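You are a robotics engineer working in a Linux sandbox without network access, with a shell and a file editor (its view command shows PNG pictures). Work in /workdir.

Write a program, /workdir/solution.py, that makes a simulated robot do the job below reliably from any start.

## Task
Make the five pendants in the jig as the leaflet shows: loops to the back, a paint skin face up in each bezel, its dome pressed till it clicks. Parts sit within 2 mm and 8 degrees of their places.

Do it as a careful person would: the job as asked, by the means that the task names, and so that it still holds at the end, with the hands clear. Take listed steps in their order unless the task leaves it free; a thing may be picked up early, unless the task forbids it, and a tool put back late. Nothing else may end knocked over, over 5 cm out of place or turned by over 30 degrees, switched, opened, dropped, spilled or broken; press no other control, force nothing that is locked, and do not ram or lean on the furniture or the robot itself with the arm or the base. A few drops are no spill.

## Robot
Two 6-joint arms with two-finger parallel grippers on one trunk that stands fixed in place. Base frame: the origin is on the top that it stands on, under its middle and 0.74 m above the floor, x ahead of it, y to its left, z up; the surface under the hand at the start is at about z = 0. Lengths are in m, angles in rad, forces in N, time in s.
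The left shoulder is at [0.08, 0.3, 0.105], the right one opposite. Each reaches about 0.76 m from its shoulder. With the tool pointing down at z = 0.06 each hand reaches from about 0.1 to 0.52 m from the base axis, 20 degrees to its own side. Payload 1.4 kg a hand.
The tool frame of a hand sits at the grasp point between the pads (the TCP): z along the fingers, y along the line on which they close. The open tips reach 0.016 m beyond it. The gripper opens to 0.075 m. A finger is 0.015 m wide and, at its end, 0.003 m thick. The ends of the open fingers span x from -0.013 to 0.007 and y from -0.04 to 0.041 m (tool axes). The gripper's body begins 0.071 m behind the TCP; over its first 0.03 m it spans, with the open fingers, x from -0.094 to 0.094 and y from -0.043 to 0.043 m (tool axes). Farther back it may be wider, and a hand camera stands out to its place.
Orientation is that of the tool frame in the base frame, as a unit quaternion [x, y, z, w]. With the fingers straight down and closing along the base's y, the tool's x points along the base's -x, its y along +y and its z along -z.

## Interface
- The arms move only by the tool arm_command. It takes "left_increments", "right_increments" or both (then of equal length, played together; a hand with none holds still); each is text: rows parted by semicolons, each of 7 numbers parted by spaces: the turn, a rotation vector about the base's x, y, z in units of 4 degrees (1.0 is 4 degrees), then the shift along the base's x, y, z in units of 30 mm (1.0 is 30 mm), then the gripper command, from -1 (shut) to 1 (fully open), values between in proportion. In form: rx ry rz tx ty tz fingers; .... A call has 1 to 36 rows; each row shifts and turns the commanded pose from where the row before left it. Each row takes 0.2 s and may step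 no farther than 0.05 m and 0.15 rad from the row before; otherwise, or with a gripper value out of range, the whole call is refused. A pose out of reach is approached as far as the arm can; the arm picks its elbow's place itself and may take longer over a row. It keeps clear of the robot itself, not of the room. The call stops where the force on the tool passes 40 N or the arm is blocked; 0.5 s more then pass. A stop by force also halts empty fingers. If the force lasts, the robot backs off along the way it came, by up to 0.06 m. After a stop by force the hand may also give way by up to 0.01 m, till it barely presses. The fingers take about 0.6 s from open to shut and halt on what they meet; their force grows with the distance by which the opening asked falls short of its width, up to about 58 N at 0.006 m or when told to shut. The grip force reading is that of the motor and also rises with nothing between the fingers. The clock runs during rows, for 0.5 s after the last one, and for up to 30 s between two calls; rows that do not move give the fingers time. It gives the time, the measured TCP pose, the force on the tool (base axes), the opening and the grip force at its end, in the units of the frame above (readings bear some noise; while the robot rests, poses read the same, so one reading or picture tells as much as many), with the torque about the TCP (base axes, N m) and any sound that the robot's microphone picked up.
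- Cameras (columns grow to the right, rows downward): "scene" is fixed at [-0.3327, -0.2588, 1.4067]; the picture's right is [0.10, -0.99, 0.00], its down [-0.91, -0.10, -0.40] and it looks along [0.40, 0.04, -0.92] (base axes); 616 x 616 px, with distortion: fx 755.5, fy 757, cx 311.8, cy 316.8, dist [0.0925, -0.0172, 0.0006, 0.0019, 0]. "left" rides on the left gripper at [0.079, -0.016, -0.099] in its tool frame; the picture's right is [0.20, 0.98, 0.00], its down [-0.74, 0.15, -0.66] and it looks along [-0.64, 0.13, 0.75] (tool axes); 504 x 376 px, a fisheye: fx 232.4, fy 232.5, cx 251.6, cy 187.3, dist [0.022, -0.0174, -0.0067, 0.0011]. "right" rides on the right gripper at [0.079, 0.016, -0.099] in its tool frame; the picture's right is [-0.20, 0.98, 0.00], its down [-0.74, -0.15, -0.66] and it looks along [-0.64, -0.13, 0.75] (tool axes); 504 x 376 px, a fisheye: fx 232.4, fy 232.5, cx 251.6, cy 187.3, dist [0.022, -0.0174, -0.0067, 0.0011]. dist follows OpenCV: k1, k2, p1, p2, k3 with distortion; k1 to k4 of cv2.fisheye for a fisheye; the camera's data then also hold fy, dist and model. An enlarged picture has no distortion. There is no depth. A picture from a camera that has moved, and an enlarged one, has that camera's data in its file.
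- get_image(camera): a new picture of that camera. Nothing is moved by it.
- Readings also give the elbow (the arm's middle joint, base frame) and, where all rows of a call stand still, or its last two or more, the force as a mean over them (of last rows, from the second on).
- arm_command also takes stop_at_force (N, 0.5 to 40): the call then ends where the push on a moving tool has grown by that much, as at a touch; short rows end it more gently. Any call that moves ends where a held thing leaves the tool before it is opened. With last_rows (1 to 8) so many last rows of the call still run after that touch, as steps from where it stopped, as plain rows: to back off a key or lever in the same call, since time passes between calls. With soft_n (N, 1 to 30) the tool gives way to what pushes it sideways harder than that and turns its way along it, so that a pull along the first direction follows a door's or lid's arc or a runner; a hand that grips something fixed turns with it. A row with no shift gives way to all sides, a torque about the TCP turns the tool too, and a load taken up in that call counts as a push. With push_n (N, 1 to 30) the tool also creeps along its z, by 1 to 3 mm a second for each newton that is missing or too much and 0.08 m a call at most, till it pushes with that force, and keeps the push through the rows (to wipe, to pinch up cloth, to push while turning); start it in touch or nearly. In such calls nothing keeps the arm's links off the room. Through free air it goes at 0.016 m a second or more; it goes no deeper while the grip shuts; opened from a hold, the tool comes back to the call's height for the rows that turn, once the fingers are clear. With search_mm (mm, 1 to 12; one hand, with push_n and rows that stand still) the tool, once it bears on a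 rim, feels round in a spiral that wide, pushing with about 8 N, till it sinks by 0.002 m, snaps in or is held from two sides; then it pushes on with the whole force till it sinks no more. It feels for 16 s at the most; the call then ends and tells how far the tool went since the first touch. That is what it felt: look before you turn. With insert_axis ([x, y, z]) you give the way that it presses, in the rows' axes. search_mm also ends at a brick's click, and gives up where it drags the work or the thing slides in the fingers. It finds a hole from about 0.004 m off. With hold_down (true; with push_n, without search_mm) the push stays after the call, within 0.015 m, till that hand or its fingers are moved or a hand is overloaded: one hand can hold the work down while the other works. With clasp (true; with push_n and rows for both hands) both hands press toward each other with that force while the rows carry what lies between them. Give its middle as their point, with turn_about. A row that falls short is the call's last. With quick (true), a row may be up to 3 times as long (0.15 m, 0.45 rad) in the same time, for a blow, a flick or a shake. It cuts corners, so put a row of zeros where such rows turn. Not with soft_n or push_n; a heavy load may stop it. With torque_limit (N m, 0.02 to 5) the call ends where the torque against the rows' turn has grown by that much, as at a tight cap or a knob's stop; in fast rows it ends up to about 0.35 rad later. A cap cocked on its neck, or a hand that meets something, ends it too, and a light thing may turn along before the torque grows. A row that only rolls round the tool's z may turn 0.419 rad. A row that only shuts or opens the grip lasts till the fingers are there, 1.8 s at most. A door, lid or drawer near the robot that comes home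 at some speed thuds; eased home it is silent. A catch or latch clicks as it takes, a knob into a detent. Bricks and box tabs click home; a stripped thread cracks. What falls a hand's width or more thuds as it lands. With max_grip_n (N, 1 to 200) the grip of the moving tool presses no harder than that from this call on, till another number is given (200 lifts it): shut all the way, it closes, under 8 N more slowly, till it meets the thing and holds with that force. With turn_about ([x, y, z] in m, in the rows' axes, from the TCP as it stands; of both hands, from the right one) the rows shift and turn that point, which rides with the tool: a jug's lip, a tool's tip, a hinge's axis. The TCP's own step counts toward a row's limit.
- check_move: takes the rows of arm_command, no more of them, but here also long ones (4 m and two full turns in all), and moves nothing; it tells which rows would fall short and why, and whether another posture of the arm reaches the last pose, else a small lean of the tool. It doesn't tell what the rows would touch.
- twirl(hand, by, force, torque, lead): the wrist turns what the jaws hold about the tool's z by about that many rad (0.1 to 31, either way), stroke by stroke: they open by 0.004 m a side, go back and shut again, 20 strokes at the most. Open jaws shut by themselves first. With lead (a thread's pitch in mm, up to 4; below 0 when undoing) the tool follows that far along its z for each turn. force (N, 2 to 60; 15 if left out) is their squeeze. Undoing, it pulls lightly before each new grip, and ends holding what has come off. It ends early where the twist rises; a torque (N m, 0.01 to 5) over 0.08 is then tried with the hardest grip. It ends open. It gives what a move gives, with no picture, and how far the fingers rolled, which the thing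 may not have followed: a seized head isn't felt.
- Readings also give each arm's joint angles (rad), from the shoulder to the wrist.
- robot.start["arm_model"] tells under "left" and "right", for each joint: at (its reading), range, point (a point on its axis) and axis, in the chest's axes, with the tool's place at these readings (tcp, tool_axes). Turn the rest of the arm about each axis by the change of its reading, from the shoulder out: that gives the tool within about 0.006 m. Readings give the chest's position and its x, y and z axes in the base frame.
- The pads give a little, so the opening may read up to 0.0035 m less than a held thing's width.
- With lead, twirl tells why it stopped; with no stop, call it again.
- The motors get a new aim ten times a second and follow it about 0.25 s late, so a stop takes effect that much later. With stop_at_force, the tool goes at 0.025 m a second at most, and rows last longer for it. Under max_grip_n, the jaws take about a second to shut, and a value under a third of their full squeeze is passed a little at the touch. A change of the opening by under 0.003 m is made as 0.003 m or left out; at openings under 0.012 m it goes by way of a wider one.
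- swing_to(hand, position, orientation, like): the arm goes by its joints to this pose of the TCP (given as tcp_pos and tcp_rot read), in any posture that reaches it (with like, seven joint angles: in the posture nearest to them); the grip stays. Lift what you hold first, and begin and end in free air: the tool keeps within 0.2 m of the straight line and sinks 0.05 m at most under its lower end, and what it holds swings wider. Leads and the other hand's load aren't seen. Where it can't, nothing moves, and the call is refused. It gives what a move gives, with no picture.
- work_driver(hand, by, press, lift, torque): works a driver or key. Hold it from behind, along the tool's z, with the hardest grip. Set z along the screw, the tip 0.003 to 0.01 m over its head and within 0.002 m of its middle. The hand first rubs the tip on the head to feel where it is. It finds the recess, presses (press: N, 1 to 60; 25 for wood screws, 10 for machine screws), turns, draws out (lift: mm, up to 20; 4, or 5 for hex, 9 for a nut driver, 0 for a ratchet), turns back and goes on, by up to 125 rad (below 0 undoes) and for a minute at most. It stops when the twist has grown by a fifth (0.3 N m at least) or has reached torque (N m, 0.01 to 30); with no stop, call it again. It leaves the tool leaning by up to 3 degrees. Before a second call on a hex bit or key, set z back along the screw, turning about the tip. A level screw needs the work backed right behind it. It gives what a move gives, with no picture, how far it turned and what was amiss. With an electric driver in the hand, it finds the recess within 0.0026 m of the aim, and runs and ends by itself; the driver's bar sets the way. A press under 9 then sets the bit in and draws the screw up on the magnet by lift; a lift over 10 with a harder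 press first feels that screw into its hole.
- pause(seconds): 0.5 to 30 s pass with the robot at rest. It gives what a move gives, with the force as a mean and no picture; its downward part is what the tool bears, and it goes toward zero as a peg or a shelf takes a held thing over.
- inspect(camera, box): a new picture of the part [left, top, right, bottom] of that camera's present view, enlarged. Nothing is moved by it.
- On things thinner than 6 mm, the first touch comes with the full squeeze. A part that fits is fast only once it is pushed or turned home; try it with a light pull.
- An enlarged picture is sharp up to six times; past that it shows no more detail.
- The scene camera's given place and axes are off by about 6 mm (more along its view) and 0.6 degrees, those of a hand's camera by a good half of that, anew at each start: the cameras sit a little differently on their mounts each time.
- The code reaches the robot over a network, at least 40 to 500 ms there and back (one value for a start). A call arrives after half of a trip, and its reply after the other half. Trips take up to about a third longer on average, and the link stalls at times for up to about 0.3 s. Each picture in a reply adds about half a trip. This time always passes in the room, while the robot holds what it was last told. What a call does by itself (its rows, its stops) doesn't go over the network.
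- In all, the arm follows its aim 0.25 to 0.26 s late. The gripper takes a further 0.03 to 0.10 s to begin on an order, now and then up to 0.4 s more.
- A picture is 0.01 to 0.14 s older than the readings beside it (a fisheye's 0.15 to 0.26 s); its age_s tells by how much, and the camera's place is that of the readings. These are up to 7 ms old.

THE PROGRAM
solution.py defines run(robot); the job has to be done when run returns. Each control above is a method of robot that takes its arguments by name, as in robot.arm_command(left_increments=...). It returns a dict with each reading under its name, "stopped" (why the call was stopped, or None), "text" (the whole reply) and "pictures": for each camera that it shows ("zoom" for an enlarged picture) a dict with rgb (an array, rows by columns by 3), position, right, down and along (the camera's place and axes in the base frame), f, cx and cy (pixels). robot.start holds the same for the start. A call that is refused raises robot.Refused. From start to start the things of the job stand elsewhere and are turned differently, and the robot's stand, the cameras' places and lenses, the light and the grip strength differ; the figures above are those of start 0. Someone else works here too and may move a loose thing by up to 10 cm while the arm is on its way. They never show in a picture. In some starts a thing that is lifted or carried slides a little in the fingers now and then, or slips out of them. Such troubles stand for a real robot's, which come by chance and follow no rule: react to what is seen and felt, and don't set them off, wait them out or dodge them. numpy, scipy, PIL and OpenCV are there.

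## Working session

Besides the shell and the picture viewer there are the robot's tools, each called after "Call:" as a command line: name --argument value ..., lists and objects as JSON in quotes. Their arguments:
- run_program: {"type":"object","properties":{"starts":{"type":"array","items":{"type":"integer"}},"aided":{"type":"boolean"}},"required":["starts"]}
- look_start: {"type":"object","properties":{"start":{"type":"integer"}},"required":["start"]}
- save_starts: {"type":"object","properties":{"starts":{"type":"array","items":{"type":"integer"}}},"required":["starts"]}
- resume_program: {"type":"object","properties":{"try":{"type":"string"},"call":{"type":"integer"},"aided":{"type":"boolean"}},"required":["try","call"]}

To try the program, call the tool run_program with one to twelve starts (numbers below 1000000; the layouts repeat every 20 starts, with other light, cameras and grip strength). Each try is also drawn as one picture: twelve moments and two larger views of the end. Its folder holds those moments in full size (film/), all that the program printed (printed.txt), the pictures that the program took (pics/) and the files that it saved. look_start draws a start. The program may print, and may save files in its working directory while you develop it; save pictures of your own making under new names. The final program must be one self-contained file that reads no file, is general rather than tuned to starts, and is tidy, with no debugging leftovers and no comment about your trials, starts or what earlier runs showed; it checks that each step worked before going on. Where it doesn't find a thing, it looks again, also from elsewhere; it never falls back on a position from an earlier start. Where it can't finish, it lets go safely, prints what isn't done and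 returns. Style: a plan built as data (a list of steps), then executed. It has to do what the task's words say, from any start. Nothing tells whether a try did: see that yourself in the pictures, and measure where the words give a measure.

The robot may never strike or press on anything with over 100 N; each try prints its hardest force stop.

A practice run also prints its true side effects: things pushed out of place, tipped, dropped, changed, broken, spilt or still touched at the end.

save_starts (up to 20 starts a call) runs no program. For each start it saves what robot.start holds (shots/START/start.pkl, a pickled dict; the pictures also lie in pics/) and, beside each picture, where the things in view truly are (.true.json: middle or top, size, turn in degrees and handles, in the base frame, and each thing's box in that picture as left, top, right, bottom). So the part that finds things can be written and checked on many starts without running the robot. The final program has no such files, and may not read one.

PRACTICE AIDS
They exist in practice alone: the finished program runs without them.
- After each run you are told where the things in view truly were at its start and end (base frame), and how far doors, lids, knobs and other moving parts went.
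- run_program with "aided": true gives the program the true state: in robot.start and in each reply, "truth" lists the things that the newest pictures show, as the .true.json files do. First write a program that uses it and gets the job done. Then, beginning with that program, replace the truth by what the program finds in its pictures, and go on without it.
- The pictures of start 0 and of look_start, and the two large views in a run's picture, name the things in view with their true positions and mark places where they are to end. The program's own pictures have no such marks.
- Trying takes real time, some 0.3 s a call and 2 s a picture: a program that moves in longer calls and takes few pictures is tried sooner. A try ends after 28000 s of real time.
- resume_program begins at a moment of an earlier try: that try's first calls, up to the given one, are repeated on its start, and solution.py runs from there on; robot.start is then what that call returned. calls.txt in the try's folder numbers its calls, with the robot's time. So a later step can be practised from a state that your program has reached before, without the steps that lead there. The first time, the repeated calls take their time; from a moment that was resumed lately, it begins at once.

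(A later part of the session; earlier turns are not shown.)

```bash
cd /workdir; ls; ls src dev keep; wc -l src/*.py
```

```text
dev
keep
pics
runs
shots
solution.py
src
start0
dev:
a.png
b.png
base.py
build.py
bundle.py
cal1.py
cal2.py
cal3.py
crop.py
digest.py
domes.pkl
e.py
e1.py
e2.py
e3.py
e4.py
e5.py
ed.py
fing.py
fitj.py
flips.py
fs.py
fs2.py
geo.py
hol.py
hyst.py
jigviews.pkl
jigviews2.pkl
lay.py
layouts.pkl
lf.py
lib.py
lift.py
mont.py
partviews.pkl
pv3.pkl
pv4.pkl
rec.py
replay.py
sheet.py
sheet0.png
sheet1.png
sheet2.png
sheet3.png
sheet4.png
show.py
snaps.py
st.py
t.sh
t1.py
t10.py
t11.py
t12.py
t13.py
t14.py
t15.py
t16.py
t17.py
t18.py
t19.py
t2.py
t20.py
t21.py
t3.py
t4.py
t5.py
t6.py
t7.py
t8.py
t9.py
tan.py
trace.py
v.py
w.py
x1.py
x10.py
x11.py
x12.py
x2.py
x3.py
x4.py
x5.py
x6.py
x7.py
x8.py
x9.py

keep:
018
020
024
026
pre_flip

src:
a_head.py
b_kit.py
c_vision.py
d_arm.py
e_bench.py
f_work.py
g_plan.py
   92 src/a_head.py
  209 src/b_kit.py
  173 src/c_vision.py
  284 src/d_arm.py
  445 src/e_bench.py
  597 src/f_work.py
   63 src/g_plan.py
 1863 total
```

```bash
cd /workdir; cat src/a_head.py src/b_kit.py
```

```text
"""Makes five paint skin pendants in the jig: bezels first, then skins, then domes.

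The scene camera finds the jig, the boards and the parts.  Everything finer is
measured by fitting the kit's outlines to enlarged pictures of the hand's camera.
Lengths are in metres and angles in radians; poses are 4 x 4 matrices.
"""
import re
from collections import Counter, deque, namedtuple
from dataclasses import dataclass, field, replace
from functools import cache, partial
from itertools import product

import cv2
import numpy as np
from scipy.ndimage import gaussian_filter1d
from scipy.spatial.transform import Rotation

MM = 0.001
DEG = np.pi / 180
inv = np.linalg.inv


# ------------------------------------------------------------------ poses

def pose(x=0.0, y=0.0, z=0.0, yaw=0.0):
    """A level pose."""
    return twist([0, 0, yaw, x, y, z])


def twist(six):
    """The pose given by a rotation vector and a shift."""
    result = np.eye(4)
    result[:3, :3] = cv2.Rodrigues(np.array(six[:3], float))[0]
    result[:3, 3] = six[3:]
    return result


def untwist(matrix):
    return np.r_[Rotation.from_matrix(matrix[:3, :3]).as_rotvec(), matrix[:3, 3]]


def frame(axes, origin):
    """The pose with these (nearly square) x, y and z axes."""
    result = np.eye(4)
    left, _, right = np.linalg.svd(np.array(axes, float).T)
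    result[:3, :3] = left @ right
    result[:3, 3] = origin
    return result


def apply(matrix, points):
    return np.asarray(points, float) @ matrix[:3, :3].T + matrix[:3, 3]


def yaw_of(matrix):
    return np.arctan2(matrix[1, 0] - matrix[0, 1], matrix[0, 0] + matrix[1, 1])


def tilt_of(matrix):
    return np.arccos(np.clip(matrix[2, 2], -1, 1))


def levelled(matrix, z=None):
    return pose(*matrix[:2, 3], matrix[2, 3] if z is None else z, yaw_of(matrix))


def raised(matrix, height):
    return pose(z=height) @ matrix


def apart(one, other):
    """The level distance between two poses."""
    return np.linalg.norm(one[:2, 3] - other[:2, 3])


def turn_between(one, other):
    return np.linalg.norm(untwist(inv(one) @ other)[:3])


def wrap(angle, period=2 * np.pi):
    return (angle + period / 2) % period - period / 2


def unit(vectors):
    return vectors / (np.linalg.norm(vectors, axis=-1, keepdims=True) + 1e-12)


def spread(tilt=0.0, yaw=0.0, xy=0.0, z=0.0):
    """How far a pose may be off, in its own axes (degrees and millimetres)."""
    return np.array([tilt * DEG, tilt * DEG, yaw * DEG, xy * MM, xy * MM, z * MM]) + 1e-6



# ------------------------------------------------------------------ the kit

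@dataclass(frozen=True)
class Shape:
    """A rounded rectangle: half the sides of its core and the radius round that, in mm."""
    name: str
    core: tuple
    radius: float
    period: float       # the least turn after which it looks the same, 0 for any

    def outline(self, step=1.2):
        """Points of the core's edge, and the way outward from each."""
        points, normals = [], []
        count = max(4, int(np.pi / 2 * self.radius / step))
        for quarter, corner in enumerate(((1, 1), (-1, 1), (-1, -1), (1, -1))):
            corner = np.multiply(corner, self.core)
            angles = (quarter + (np.arange(count) + 0.5) / count) * np.pi / 2
            points += [corner] * count
            normals += list(np.c_[np.cos(angles), np.sin(angles)])
            outward = np.array([np.cos((quarter + 1) * np.pi / 2), np.sin((quarter + 1) * np.pi / 2)])
            length = 2 * self.core[quarter % 2]
            pieces = int(length / step)
            for piece in range(pieces):
                points.append(corner + np.array([-outward[1], outward[0]]) * length * (piece + 0.5) / pieces)
                normals.append(outward)
        return np.array(points, float), np.array(normals)

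    def width(self, turn=0.0):
        """The width between fingers that are turned so far against it, in metres."""
        return 2 * MM * (self.radius + np.abs([np.cos(turn), np.sin(turn)]) @ self.core)


ROUND = Shape("round", (0, 0), 18.0, 0.0)
OVAL = Shape("oval", (0, 6), 15.0, np.pi)
SQUARE = Shape("square", (12, 12), 4.5, np.pi / 2)


class Contour:
    """The silhouette of level rings round a shape, each given as (growth, height) in mm.

    sign is 1 where it is brighter outside, -1 where darker and 0 where that varies;
    facing is 1 for only the stretch toward the eye.  With toward, only the stretch is
    kept that faces that way by more than the cosine cone.
    """

    def __init__(self, shape, rings, sign=0, facing=0, at=(0, 0), step=1.2, toward=None, cone=-0.5):
        core, normals = shape.outline(step)
        if toward is not None:
            kept = normals @ unit(np.array(toward, float)) > cone
            core, normals = core[kept], normals[kept]
        self.outward = np.c_[normals, np.zeros(len(core))]
        self.rings = MM * np.array([np.c_[at + core + (shape.radius + growth) * normals,
                                          np.full(len(core), height)] for growth, height in rings])
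        self.sign, self.facing = sign, facing

    def edges(self, eye):
        rays = self.rings - eye
        slopes = (rays * self.outward).sum(2) / np.maximum(-rays[..., 2], 1e-3)
        kept = np.flatnonzero(self.facing * (slopes[0] + 0.15) <= 0)
        outward = self.outward[kept]
        return (self.rings[slopes.argmax(0)[kept], kept], outward[:, [1, 0, 2]] * [-1, 1, 0],
                outward, np.full(len(kept), self.sign))


class Strokes:
    """Straight edges, each given as (start, end, outward, sign, number of points) in mm."""

    def __init__(self, strokes):
        rows = [(MM * (np.add(start, np.subtract(end, start) * share)), unit(np.subtract(end, start)),
                 outward, sign)
                for start, end, outward, sign, count in strokes
                for share in np.arange(1, count + 1) / (count + 1)]
        self.columns = tuple(np.array(column, float) for column in zip(*rows))

    def edges(self, eye):
        return self.columns


class Model:
    """The edges that a thing shows, the level at which most of them lie, and their extent."""

    def __init__(self, level, radius, *lines):
        self.level, self.radius, self.lines = level * MM, radius * MM, lines

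    def edges(self, eye):
        return tuple(np.concatenate(column) for column in zip(*(line.edges(eye) for line in self.lines)))


WALL = 2.45             # mm that a bezel reaches beyond its skin and dome
FLOOR = 2.0 * MM        # a bezel's floor
HEIGHTS = {"bezel": 9 * MM, "skin": 3 * MM, "dome": 12 * MM}
RIM = HEIGHTS["bezel"]
LOOP = Shape("loop", (0, 0), 4.7, 0.0)
POST = Shape("post", (0, 0), 10.0, 0.0)


@cache
def loop_model(shape, flipped):
    at, z = (0, shape.core[1] + shape.radius + WALL + 3.3), 1.3 if flipped else 7.8
    return Model(z, at[1] + LOOP.radius, Contour(LOOP, [(0.1, z)], at=at, step=0.6, toward=(0, 1)),
                 Contour(LOOP, [(-2.47, z - 0.1)], at=at, step=0.9))


@cache
def part_model(kind, shape, flipped):
    """The edges of a part that lies right side up or upside down; either way its origin is at the bottom."""
    radius = np.hypot(*shape.core) + shape.radius
    if kind == "bezel":
        hollow = [] if flipped else [Contour(shape, [(0.6, 8.1)], step=2.4)]
        return Model(8, radius + 11, Contour(shape, [(WALL, 9)]), Contour(shape, [(WALL, 0.7)], facing=1),
                     *hollow, *loop_model(shape, flipped).lines)
    if kind == "skin":
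        return Model(3, radius, Contour(shape, [(0, 3)]), Contour(shape, [(0, 0.4)], facing=1, step=2.4))
    cap = [(shape.radius * (np.cos(angle) - 1), 7.2 + 4.8 * np.sin(angle)) for angle in np.linspace(0.1, 1.0, 10)]
    rings = [(0, 0), (0, 7.2)] + ([(-3.5, 12)] if shape is SQUARE else cap)
    if flipped:
        return Model(8, radius, Contour(shape, [(growth, 12 - height) for growth, height in rings]))
    return Model(4, radius, Contour(shape, rings))


def hull(shape, growth, low, high):
    """The corners of an upright solid round a shape; growth in mm, low and high in metres."""
    rings = [(growth, low / MM), (growth, high / MM)]
    return Contour(shape, rings, step=4).rings.reshape(-1, 3)


@dataclass(frozen=True)
class Pendant:
    """One pendant of the leaflet, and its nest on the jig (mm to the right and to the back)."""
    nest: tuple
    shape: Shape
    metal: str
    paint: str


LEAFLET = (
    Pendant((-34, 28), SQUARE, "silver", "orange"),
    Pendant((34, 28), SQUARE, "gold", "purple"),
    Pendant((-64, -33.9), ROUND, "gold", "pink"),
    Pendant((0, -33.9), OVAL, "copper", "green"),
    Pendant((64, -33.9), ROUND, "silver", "blue"),
)

# The four fences of a nest: core and radius of their outer edge, its span in degrees,
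# and how far behind the nest's middle the mark for the loop lies.
FENCES = {SQUARE: ((11.93, 11.93), 11.8, (0, 90), 22.95),
          ROUND: ((0, 0), 25.15, (23.85, 66.15), 24.37),
          OVAL: ((0.48, 6.44), 21.5, (23.2, 66.9), 27.37)}
FENCE_HEIGHT, FENCE_WIDTH = 4.8 * MM, 2.72 * MM
JIG_TOP, BOARD_TOP, POST_TOP = 16 * MM, 6 * MM, 15 * MM
JIG_PLATE = Shape("jig", (94, 66), 1.0, np.pi)
BOARD_PLATE = Shape("board", (134, 69), 1.0, np.pi)
POSTS = [(x * MM, y * MM) for x in (-105, -35, 35, 105) for y in (-37, 37)]


def jig_model():
    strokes, marks = [], []
    for pendant in LEAFLET:
        core, radius, span, mark = FENCES[pendant.shape]
        angles = np.linspace(*span, 4) * DEG
        for mirror in ((1, 1, 1), (1, -1, 1), (-1, 1, 1), (-1, -1, 1)):
            middle = np.r_[pendant.nest + np.multiply(core, mirror[:2]), FENCE_HEIGHT / MM]
            rays = np.c_[np.cos(angles), np.sin(angles), 0 * angles] * mirror
            outer, inner = middle + radius * rays, middle + (radius - FENCE_WIDTH / MM) * rays
            strokes += [(outer[k], outer[k + 1], rays[k] + rays[k + 1], -1, 3) for k in range(3)]
            strokes += [(inner[k], inner[k + 1], -rays[k] - rays[k + 1], -1, 2) for k in range(3)]
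            strokes += [(outer[end], inner[end], rays[end] - rays[beside], -1, 2)
                        for end, beside in ((0, 1), (3, 2))]
        at = np.add(pendant.nest, (0, mark))
        marks += [Contour(Shape("mark", (0, 0), size, 0.0), [(0, 0)], sign, at=at, step=2)
                  for size, sign in ((5.03, 1), (4.05, -1))]
    return Model(4, 105, Strokes(strokes), *marks)


JIG = jig_model()
FENCE_POINTS = JIG.lines[0].columns[0]
JIG_AND_PLATE = Model(3, 122, *JIG.lines,
                      Contour(JIG_PLATE, [(0, -JIG_TOP / MM), (0, 0)], step=3))
BOARD = Model(4, 155, Contour(BOARD_PLATE, [(0, 0), (0, BOARD_TOP / MM)], sign=1, step=4))

# The hand's frame has its origin midway between the pads' tips, x along the line on which
# they close, y away from the camera and z up the fingers.  HAND is its pose in the tool's.
HAND = frame([[0, -1, 0], [-1, 0, 0], [0, 0, -1]], [0.0015, 0, 0.0152])
FULL_OPENING = 75 * MM
TIP_HALF_WIDTH = 5.5 * MM


def finger_model(opening):
    strokes = []
    for side in (1, -1):
        def at(x, y, z):
            return side * (x + opening / 2 / MM), y, z
        strokes += [(at(0, -5.35, 0), at(0, 5.48, 0.04), (-side, 0, 0), 1, 8),
                    (at(0, 5.48, 0.04), at(0, 22.7, 20), (-side, 0, 0), 1, 8),
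                    (at(2.85, -5.81, 0.3), at(4.96, -5.69, 12), (side, 0, 0), 1, 12),
                    (at(-0.2, -5.35, 0), at(1.1, -5.35, 0), (0, -1, -1), 1, 2),
                    (at(1.2, -5.67, -0.3), at(2.4, -5.67, -0.3), (0, -1, -1), 1, 3)]
    return Model(0, 45, Strokes(strokes))


def hand_solids(opening):
    """Convex solids that together cover what the camera sees of the fingers and the gripper's body."""
    sections = [(-0.4, 3, -6, 5.5), (14, 5.5, -6, 17.6), (30, 12, -7, 27), (80, 30, -12, 30)]
    fingers = [[(side * (opening / 2 / MM + x), y, z)
                for z, thick, near, far in sections[k:k + 2] for x in (0, thick) for y in (near, far)]
               for side in (1, -1) for k in range(len(sections) - 1)]
    return MM * np.array(fingers + [list(product((-45, 45), (-25, 30), (86, 112)))])
```

```bash
cd /workdir; cat src/c_vision.py
```

```text
# ------------------------------------------------------------------ vision

Fit = namedtuple("Fit", "pose support count")


class Picture:
    """An enlarged (distortion-free) picture, and the camera's pose when it was taken."""

    def __init__(self, data):
        self.rgb = np.ascontiguousarray(data["rgb"], np.float32)
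        self.tone = 16 * np.sqrt(self.rgb)
        self.f = float(data["f"])
        self.centre = np.array([data["cx"], data["cy"]], float)
        self.camera = frame([data["right"], data["down"], data["along"]], data["position"])
        self.hidden = np.zeros(self.rgb.shape[:2], np.uint8)
        grain = gaussian_filter1d(cv2.blur(self.tone, (1, 5)), 0.7, axis=1, order=1)
        self.faint = max(1.0, 3 * np.median(np.sqrt((grain ** 2).mean(2))))     # the least edge that counts

    def project(self, points):
        seen = apply(inv(self.camera), points)
        return self.f * seen[..., :2] / np.maximum(seen[..., 2:], 0.01) + self.centre

    def onto_level(self, pixels, z):
        """Where the rays through these pixels meet the level z."""
        rays = np.c_[(pixels - self.centre) / self.f, np.ones(len(pixels))] @ self.camera[:3, :3].T
        eye = self.camera[:3, 3]
        return eye + rays * ((z - eye[2]) / np.minimum(rays[:, 2:], -0.05))

    def pixel_size(self, point):
        return max(apply(inv(self.camera), point)[2], 0.02) / self.f

    def hide(self, points, margin=3):
        """Leaves what lies behind this convex solid out of later fits."""
        pixels = np.clip(self.project(points), -4000, 4000)
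        hull = cv2.convexHull(pixels.round().astype(np.int32))
        cv2.fillConvexPoly(self.hidden, hull, 1)
        cv2.polylines(self.hidden, [hull], True, 1, 2 * margin)

    def shows(self, pixels, border=4):
        height, width = self.hidden.shape
        inside = ((pixels >= border) & (pixels < [width - border, height - border])).all(-1)
        at = np.where(inside[..., None], pixels, 0).astype(int)
        return inside & (self.hidden[at[..., 1], at[..., 0]] == 0)

    def sample(self, image, pixels):
        pixels = pixels.astype(np.float32)
        return cv2.remap(image, pixels[..., 0], pixels[..., 1], cv2.INTER_LINEAR,
                         borderMode=cv2.BORDER_REPLICATE)

    def colours(self, points):
        """The colours at those of these points that show, relative to the light neutral tones."""
        pixels = self.project(points)
        pixels = pixels[self.shows(pixels)]
        if len(pixels) < 5:
            return None
        flat = self.rgb[::4, ::4].reshape(-1, 3)
        neutral = flat[np.ptp(flat, axis=1) < 0.3 * flat.max(1) + 2]
        grey = neutral.mean(1)
        white = np.median(neutral[grey >= np.percentile(grey, 80)], axis=0)
        return (self.sample(cv2.blur(self.rgb, (3, 3)), pixels[None])[0] + 1) / (white + 1)


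def edge_steps(picture, pixels, normals, signs, reach, keep=4):
    """The strongest steps of colour across each expected edge: their offsets and strengths."""
    offsets = np.arange(-np.ceil(reach) - 3, np.ceil(reach) + 3.01, 0.5)
    along = np.c_[-normals[:, 1], normals[:, 0]]
    line = pixels[:, None] + offsets[None, :, None] * normals[:, None]
    profile = np.mean([picture.sample(picture.tone, line + k * along[:, None])
                       for k in (-2, -1, 0, 1, 2)], axis=0)
    slope = 2 * gaussian_filter1d(profile, 1.4, axis=1, order=1)
    strength = np.where(signs[:, None] == 0, np.sqrt((slope ** 2).mean(2)),
                        signs[:, None] * slope.mean(2))
    before, middle, after = strength[:, 4:-6], strength[:, 5:-5], strength[:, 6:-4]
    peaks = np.where((middle >= before) & (middle > after) & (middle > 0), middle, 0)
    shift = 0.25 * (before - after) / np.minimum(before - 2 * middle + after, -1e-6)
    best = np.argsort(-peaks, axis=1)[:, :keep]
    places = offsets[5:-5] + np.clip(shift, -0.25, 0.25)
    return np.take_along_axis(places, best, 1), np.take_along_axis(peaks, best, 1)


def seen_edges(picture, model, place):
    """The model's edge points that the picture can show: points, pixels, normals and signs."""
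    points, along, outward, signs = model.edges(apply(inv(place), picture.camera[:3, 3]))
    pixels = picture.project(apply(place, points))
    tangents = unit(picture.project(apply(place, points + 1e-4 * along)) - pixels)
    normals = np.c_[-tangents[:, 1], tangents[:, 0]]
    outside = picture.project(apply(place, points + 1e-4 * outward)) - pixels
    normals *= np.where((outside * normals).sum(1) < 0, -1, 1)[:, None]
    shown = picture.shows(pixels)
    return points[shown], pixels[shown], normals[shown], signs[shown]


def fit(picture, model, guess, sigma, reach, start=None):
    """Moves a model from its guessed pose till its edges lie on those of the picture.

    sigma holds the pose near the guess, and reach bounds the search across an edge.
    """
    place = guess if start is None else start
    size = picture.pixel_size(place[:3, 3])
    finest = max(0.5, 0.08 * MM / size)
    width = max(reach / size / 2, finest)
    widths = list(np.geomspace(width, finest, 2 + int(2 * np.log(width / finest)))) + [finest]
    for width in widths:
        points, pixels, normals, signs = seen_edges(picture, model, place)
        if len(points) < 8:
            return Fit(place, 0.0, 0)
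        offsets, strengths = edge_steps(picture, pixels, normals, signs, 2.5 * width + 2)
        merit = strengths ** 2 / (strengths ** 2 + picture.faint ** 2)
        merit *= strengths / (strengths[:, :1] + 1e-6)
        noise = width * np.sqrt(max(len(points), 30) / 30)
        for _ in range(4):
            to_camera = inv(picture.camera) @ place
            seen = apply(to_camera, points)
            now = picture.f * seen[:, :2] / seen[:, 2:] + picture.centre
            misses = offsets + ((pixels - now) * normals).sum(1)[:, None]
            weights = merit * np.exp(-0.5 * (misses / width) ** 2)
            weights /= weights.sum(1, keepdims=True) + 0.15
            pull = np.c_[normals, -(normals * seen[:, :2]).sum(1) / seen[:, 2]]
            pull = (picture.f * pull / seen[:, 2:]) @ to_camera[:3, :3]
            slopes = np.c_[np.cross(points, pull), pull] / noise
            normal = slopes.T @ (slopes * weights.sum(1)[:, None]) + np.diag(sigma ** -2)
            wanted = slopes.T @ (weights * misses).sum(1) / noise
            wanted -= untwist(inv(guess) @ place) / sigma ** 2
            place = place @ twist(np.linalg.solve(normal, wanted))
    agree = (np.abs(misses) < 2.5 * finest) & (strengths > np.maximum(0.4 * strengths[:, :1], picture.faint))
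    return Fit(place, float(agree.any(1).mean()), len(points))


def match(picture, model, guess, radius, turns, cell, count=1):
    """The level poses near a guess at which the model's edges agree best with the picture's.

    The picture is flattened onto the model's level, and the directions of its edges
    are correlated with the model's.  Gives (score, pose) pairs, the best first.
    """
    z = guess[2, 3] + model.level
    half = int(np.ceil((model.radius + 0.012) / cell))
    span = half + int(np.ceil(radius / cell))
    fine = int(np.clip(round(cell / picture.pixel_size(guess[:3, 3])), 1, 3))
    steps = (np.arange((2 * span + 1) * fine) - (fine - 1) / 2) / fine - span
    xs, ys = np.meshgrid(guess[0, 3] + cell * steps, guess[1, 3] + cell * steps)
    pixels = picture.project(np.dstack([xs, ys, np.full_like(xs, z)]))
    size = (2 * span + 1,) * 2
    flat = cv2.resize(picture.sample(picture.tone, pixels), size, interpolation=cv2.INTER_AREA)
    shown = cv2.resize(picture.shows(pixels).astype(np.float32), size, interpolation=cv2.INTER_AREA)
    dx, dy = (cv2.Sobel(flat, cv2.CV_32F, *order, scale=1 / 8) for order in ((1, 0), (0, 1)))
    xx, yy, xy = (dx * dx).mean(2), (dy * dy).mean(2), (dx * dy).mean(2)
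    gain = shown / (xx + yy + picture.faint ** 2)
    fields = [cv2.GaussianBlur(part * gain, (0, 0), 0.8) for part in (xx - yy, 2 * xy)]
    best = np.full((2 * (span - half) + 1,) * 2, -1.0, np.float32)
    best_turn = np.zeros_like(best)
    for turn in turns:
        place = guess @ pose(yaw=turn)
        points, along = model.edges(apply(inv(place), picture.camera[:3, 3]))[:2]
        first, second = (picture.onto_level(picture.project(apply(place, p)), z)[:, :2]
                         for p in (points, points + 1e-4 * along))
        angles = 2 * np.arctan2(*(second - first).T[::-1]) + np.pi
        at = np.clip(((first - guess[:2, 3]) / cell).round().astype(int) + half, 0, 2 * half)
        score = 0
        for field, values in zip(fields, (np.cos(angles), np.sin(angles))):
            kernel = np.zeros((2 * half + 1,) * 2, np.float32)
            np.add.at(kernel, (at[:, 1], at[:, 0]), values / len(values))
            score = score + cv2.matchTemplate(field, kernel, cv2.TM_CCORR)
        best_turn[score > best] = turn
        best = np.maximum(best, score)
    found = []
    for _ in range(count):
        _, score, _, (column, row) = cv2.minMaxLoc(best)
        shift = cell * (np.array([column, row]) - (span - half))
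        found.append((score, pose(*shift) @ guess @ pose(yaw=best_turn[row, column])))
        cv2.circle(best, (column, row), int(0.008 / cell) + 1, -1.0, -1)
    return found
```

```bash
cd /workdir; cat src/d_arm.py
```

```text
# ------------------------------------------------------------------ cameras and arms

class Trouble(Exception):
    """A step cannot go on as it was planned."""


def enlarge(robot, camera, place, points):
    """An enlarged picture that just holds these points, by a camera that has this pose."""
    lens = robot.start["pictures"][camera]
    size = np.array(lens["rgb"].shape[1::-1])
    seen = apply(inv(place), points)
    angles = np.arctan2(np.linalg.norm(seen[:, :2], axis=1), seen[:, 2])
    radii = np.tan(np.minimum(angles, 1.2)) if camera == "scene" else angles
    pixels = [lens["cx"], lens["cy"]] + lens["f"] * radii[:, None] * unit(seen[:, :2])
    if camera != "scene":
        pixels = np.clip(pixels, [lens["cx"] - 165, 0], [lens["cx"] + 165, 290])
    side = int(np.clip(np.ptp(pixels, axis=0).max(), 84, size.min()))
    corner = np.clip((pixels.min(0) + pixels.max(0) - side) / 2, 0, size - side).astype(int)
    reply = robot.inspect(camera=camera, box=[*corner.tolist(), *(corner + side).tolist()])
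    return Picture(reply["pictures"]["zoom"])


class Arm:
    """One arm, with what has been learnt of how it differs from its readings.

    The joints stick, so a pose is reached well only by a move that ends with every joint
    running the same way as the last time.  lower() makes such a move and keeps the lag.
    """

    JOINTS = [0, 1, 3, 4, 5, 6]
    RUN_UP = np.array([0.03, -0.025, -0.02, 0, -0.03, 0.035])   # of the joints that a descent may leave still
    RISE = 24 * MM
    SAFE_HEIGHT = 46 * MM       # of the fingertips: above the parts, wherever they lie
    CARRY_HEIGHT = 62 * MM
    INNER_RADIUS = 0.185        # nearer to its foot, the hand may not turn freely
    WRIST = 0.2                 # behind the fingertips
    HINGE = 0.28                # the slant of the readings turns the hand about a point so far behind them
    EASY_REACH = 0.39           # of the wrist
    LONGEST = 0.55              # no pose farther from its foot is worth trying
    SHOULDER = 80 * MM          # nearer to its foot, the shoulder is in the camera's way
    GRIP_FORCE = 15

    def __init__(self, robot, side):
        self.robot, self.side = robot, side
        model = robot.start["arm_model"][side]
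        chest = frame(robot.start["chest axes"], robot.start["chest position"])
        self.rest = np.array(model["at"])[self.JOINTS]
        self.limits = np.array(model["range"])[self.JOINTS]
        self.pivots = apply(chest, np.array(model["point"])[self.JOINTS])
        self.axes = unit(np.array(model["axis"])[self.JOINTS] @ chest[:3, :3].T)
        self.rest_pose = chest @ frame(model["tool_axes"], model["tcp"]) @ HAND
        self.foot = self.pivots[0, :2]
        self.inward = -np.sign(self.foot[1])        # the sense of a bearing toward the other arm
        self.lag, self.strokes = np.zeros(6), 0
        self.slant, self.lift = np.zeros(3), 0.0
        self.fingers, self.halted = 1.0, None
        self.failed = deque(maxlen=6)       # poses that it fell short of, or from which it saw nothing
        self.note(robot.start)
        self.aim = self.read
        self.mount = inv(self.read) @ Picture(robot.start["pictures"][side]).camera
        self.knows_tips = False

    def note(self, reply):
        tool = np.eye(4)
        tool[:3, :3] = Rotation.from_quat(reply[f"{self.side}_tcp_rot"]).as_matrix()
        tool[:3, 3] = reply[f"{self.side}_tcp_pos"]
        self.read = tool @ HAND
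        self.opening = reply[f"{self.side}_width"]

    # Geometry

    def forward(self, joints):
        """The hand's pose at these joint angles, and how it moves with each of them."""
        chain, axes, pivots = np.eye(4), [], []
        for axis, pivot, turn in zip(self.axes, self.pivots, joints - self.rest):
            axes.append(chain[:3, :3] @ axis)
            pivots.append(apply(chain, pivot))
            link = twist([*(axis * turn), 0, 0, 0])
            link[:3, 3] = pivot - link[:3, :3] @ pivot
            chain = chain @ link
        hand = chain @ self.rest_pose
        return hand, np.c_[axes, np.cross(axes, hand[:3, 3] - pivots)].T

    def solve(self, hand):
        """The joint angles for a pose of the hand."""
        bearing = self.bearing(hand)
        joints = np.array([bearing, 0.2, 1.8, 1.15, 1.57, wrap(bearing - yaw_of(hand) - np.pi / 2)])
        for _ in range(20):
            now, slopes = self.forward(joints)
            miss = np.r_[untwist(hand @ inv(now))[:3], (hand - now)[:3, 3]]
            step = np.linalg.solve(slopes.T @ slopes + 1e-7 * np.eye(6), slopes.T @ miss)
            joints += step / max(1, np.abs(step).max() / 0.5)
            if np.abs(step).max() < 1e-4:
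                break
        return joints

    def bearing(self, place):
        return np.arctan2(*(place[:2, 3] - self.foot)[::-1])

    def radius(self, place):
        return np.linalg.norm(place[:2, 3] - self.foot)

    def strain(self, hand):
        """How uneasy a pose is: turned far, or at so long a reach that its height is poorly kept."""
        stretch = np.linalg.norm(hand[:2, 3] + self.WRIST * hand[:2, 2] - self.foot) - self.EASY_REACH
        return abs(wrap(yaw_of(hand) + np.pi / 2)) / np.pi + 60 * max(stretch, 0)

    def station(self, bearing, radius, z):
        """The pose of a hand that points straight away from the arm's foot."""
        return pose(*(self.foot + radius * np.array([np.cos(bearing), np.sin(bearing)])), z, bearing - np.pi / 2)

    def corrected(self, place, way=1):
        """The true pose for a pose that is read or, with way -1, the other way round."""
        result = raised(place, way * self.lift)
        slant = apply(pose(yaw=self.bearing(place)), way * self.slant)
        result[:3, :3] = twist([*slant, 0, 0, 0])[:3, :3] @ place[:3, :3]
        return raised(result, self.HINGE * (place[2, 2] - result[2, 2]))

    @property
    def hand(self):
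        return self.corrected(self.read)

    place = hand

    def learn(self, seen, known):
        """Corrects the readings by a thing whose turn and height are known; gives the correction."""
        before = self.hand
        truly = known @ inv(seen) @ before
        self.slant = apply(pose(yaw=-self.bearing(self.read)), untwist(truly @ inv(self.read))[:3])
        self.lift += truly[2, 3] - self.hand[2, 3]
        return self.hand @ inv(before)

    def margin(self, goal):
        """How far the joints stay from their ends at this pose; below zero where it is out of reach."""
        goal = self.corrected(goal, -1)
        joints = self.solve(goal)
        if not np.allclose(self.forward(joints)[0], goal, atol=1e-3):
            return -1.0
        return np.minimum(joints - self.limits[:, 0], self.limits[:, 1] - joints).min()

    def spans(self, goal):
        """Whether the hand can come down onto a pose with a free view, and has not failed there before."""
        return (self.radius(goal) < self.LONGEST and self.radius(goal @ self.mount) > self.SHOULDER
                and not any(apart(goal, other) < 20 * MM and turn_between(goal, other) < 5 * DEG
                            for other in self.failed)
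                and all(self.margin(raised(goal, height * MM)) > least
                        for height, least in ((50, 0.0), (25, 0.05), (0, 0.09))))

    def clear(self, goals):
        """Whether the robot lets the hand go to the first of these poses and on through the rest."""
        goals = [self.corrected(goal, -1) for goal in goals]
        route = self.route(goals[0])
        route = route[::-(1 + len(route) // 20)][::-1]
        reply = self.robot.check_move(**self.rows([self.within_limits(place) for place in route + goals]))
        short = re.search(r"fall short: row ([\d, ]+)", reply["text"])
        return not short or max(map(int, re.findall(r"\d+", short[1]))) <= len(route)

    def route(self, end):
        """Poses that lead at carrying height to above this one, round the arm's own foot."""
        def over(place, bearing=None, radius=None):
            bearing = self.bearing(place) if bearing is None else bearing
            radius = self.radius(place) if radius is None else radius
            result = pose(yaw=bearing - self.bearing(place)) @ place
            result[:2, 3] = self.foot + radius * np.array([np.cos(bearing), np.sin(bearing)])
            result[2, 3] = max(place[2, 3], self.CARRY_HEIGHT - self.lift)
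            return result

        ends = [over(place, radius=max(self.radius(place), self.INNER_RADIUS)) for place in (self.aim, end)]
        turns = [untwist(pose(yaw=np.pi / 2 - self.bearing(place)) @ place)[:3] for place in ends]
        count = int(max(apart(*ends) / 0.03, np.linalg.norm(turns[1] - turns[0]) / 0.12)) + 2
        poses = [over(self.aim)]
        for share in np.linspace(0, 1, count):
            place = pose(*((1 - share) * ends[0] + share * ends[1])[:3, 3])
            turn = twist([*((1 - share) * turns[0] + share * turns[1]), 0, 0, 0])
            place = place @ pose(yaw=self.bearing(place) - np.pi / 2) @ turn
            poses.append(over(place, radius=max(self.radius(place), self.INNER_RADIUS)))
        return poses + [over(end)]

    # Moves

    def rows(self, poses):
        tools = [place @ inv(HAND) for place in [self.aim, *poses]]
        rows = [[*untwist(after @ inv(before))[:3] / (4 * DEG), *(after - before)[:3, 3] / 0.03, self.fingers]
                for before, after in zip(tools, tools[1:])]
        return {f"{self.side}_increments": "; ".join(" ".join(f"{v:.5f}" for v in row) for row in rows)}

    def within_limits(self, place):
        """The pose, or the nearest one that leaves the wrist some room."""
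        joints = self.solve(place)
        return self.forward(np.clip(joints, self.limits[:, 0] + 0.015, self.limits[:, 1] - 0.015))[0]

    def play(self, poses, **options):
        """Commands these poses, one row each unless they lie too far apart; gives the last reply."""
        steps = []
        poses = [self.within_limits(place) for place in poses]
        for before, after in zip([self.aim, *poses], poses):
            change = untwist(inv(before) @ after)
            count = int(max(np.linalg.norm(change[:3]) / 0.14, np.linalg.norm(change[3:]) / 0.04)) + 1
            steps += [before @ twist(change * (k + 1) / count) for k in range(count)]
        for first in range(0, len(steps), 36):
            part = steps[first:first + 36]
            reply = self.robot.arm_command(**self.rows(part), **options)
            self.note(reply)
            self.halted = reply["stopped"] or ("out of reach" if "out of reach" in reply["text"] else None)
            self.aim = self.read if self.halted else part[-1]
            if self.halted:
                break
        return reply

    def move(self, poses):
        self.play(poses)
        if self.halted == "out of reach":
            self.failed.append(self.corrected(poses[-1]))
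        if self.halted:
            raise Trouble(f"the {self.side} arm was halted: {self.halted}")

    def open_to(self, opening):
        """Sets the opening that the fingers take during the next move."""
        self.fingers = float(np.clip(2 * opening / FULL_OPENING - 1, -1, 1))

    def holds(self):
        """Whether a part keeps the shut fingers apart."""
        return self.opening > 24 * MM

    def grip(self, opening=0.0):
        """Opens or shuts the fingers where the hand stands."""
        self.open_to(opening)
        self.play([self.aim] * 2, max_grip_n=self.GRIP_FORCE)

    def rise(self, height):
        self.move([raised(self.aim, height / 2)] + [raised(self.aim, height)] * 3)

    def travel(self, goal):
        goal = self.corrected(goal, -1)
        self.move(self.route(goal) + [goal] * 2)
        self.strokes = 0

    def lower(self, goal):
        """Comes straight down onto a pose, after a run-up above it."""
        far = apart(self.hand, goal) > 25 * MM or abs(yaw_of(inv(self.hand) @ goal)) > 20 * DEG
        if far:
            self.lag = np.clip(self.lag, -0.015, 0.015)
        end = self.forward(self.solve(self.corrected(goal, -1)) + self.lag)[0]
        top = self.solve(raised(end, max(self.RISE, self.SAFE_HEIGHT - goal[2, 3])))
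        top[3] = min(top[3], self.limits[3, 1] - 0.02)
        run_up = [self.forward(top + share * self.RUN_UP)[0] for share in (1, 1, 0.75, 0.5, 0.3, 0.15, 0)]
        top = run_up[-1]
        if far:
            self.move(self.route(top))
        lead = [raised(self.aim, max(top[2, 3] - self.aim[2, 3], 0))] * 2
        self.move(lead + run_up + [raised(end, height * MM) for height in (18, 12, 8, 5, 3, 1.5, 0, 0, 0)])
        lag = np.clip(self.solve(self.aim) - self.solve(self.read), -0.04, 0.04)
        self.strokes = 1 if far else self.strokes + 1
        self.lag += (lag - self.lag) * max(1 / self.strokes, 0.5)

    def push_down(self, force):
        """Pushes straight down till the force has grown by this much; gives what was heard."""
        reply = self.play([raised(self.aim, -4 * MM * row) for row in range(1, 33)], stop_at_force=force)
        heard = re.search(r"heard: (.*)", reply["text"])
        return heard[1] if heard else ""

    # The hand's camera

    def view(self, points):
        """An enlarged picture of these points, with the hand marked as hiding what is behind."""
        picture = enlarge(self.robot, self.side, self.hand @ self.mount, points)
        picture.camera = self.hand @ self.mount
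        for solid in hand_solids(self.opening):
            picture.hide(apply(self.hand, solid))
        return picture

    def find_tips(self):
        """Measures where the camera sits against the open fingers; it takes a light background."""
        picture = enlarge(self.robot, self.side, self.mount,
                          MM * np.array([(-48, -12, 0), (48, -12, 0), (-48, 25, 20), (48, 25, 20)]))
        picture.camera = self.mount
        model = finger_model(FULL_OPENING)
        best = max((fit(picture, model, np.eye(4), spread(0.2, 0.2, 4, 4), 4 * MM, pose(x * MM, y * MM))
                    for x in (-4, 0, 4) for y in (-5, 0, 5)), key=lambda found: found.support)
        if best.support > 0.9:
            self.mount = inv(best.pose) @ self.mount
            self.knows_tips = True
```

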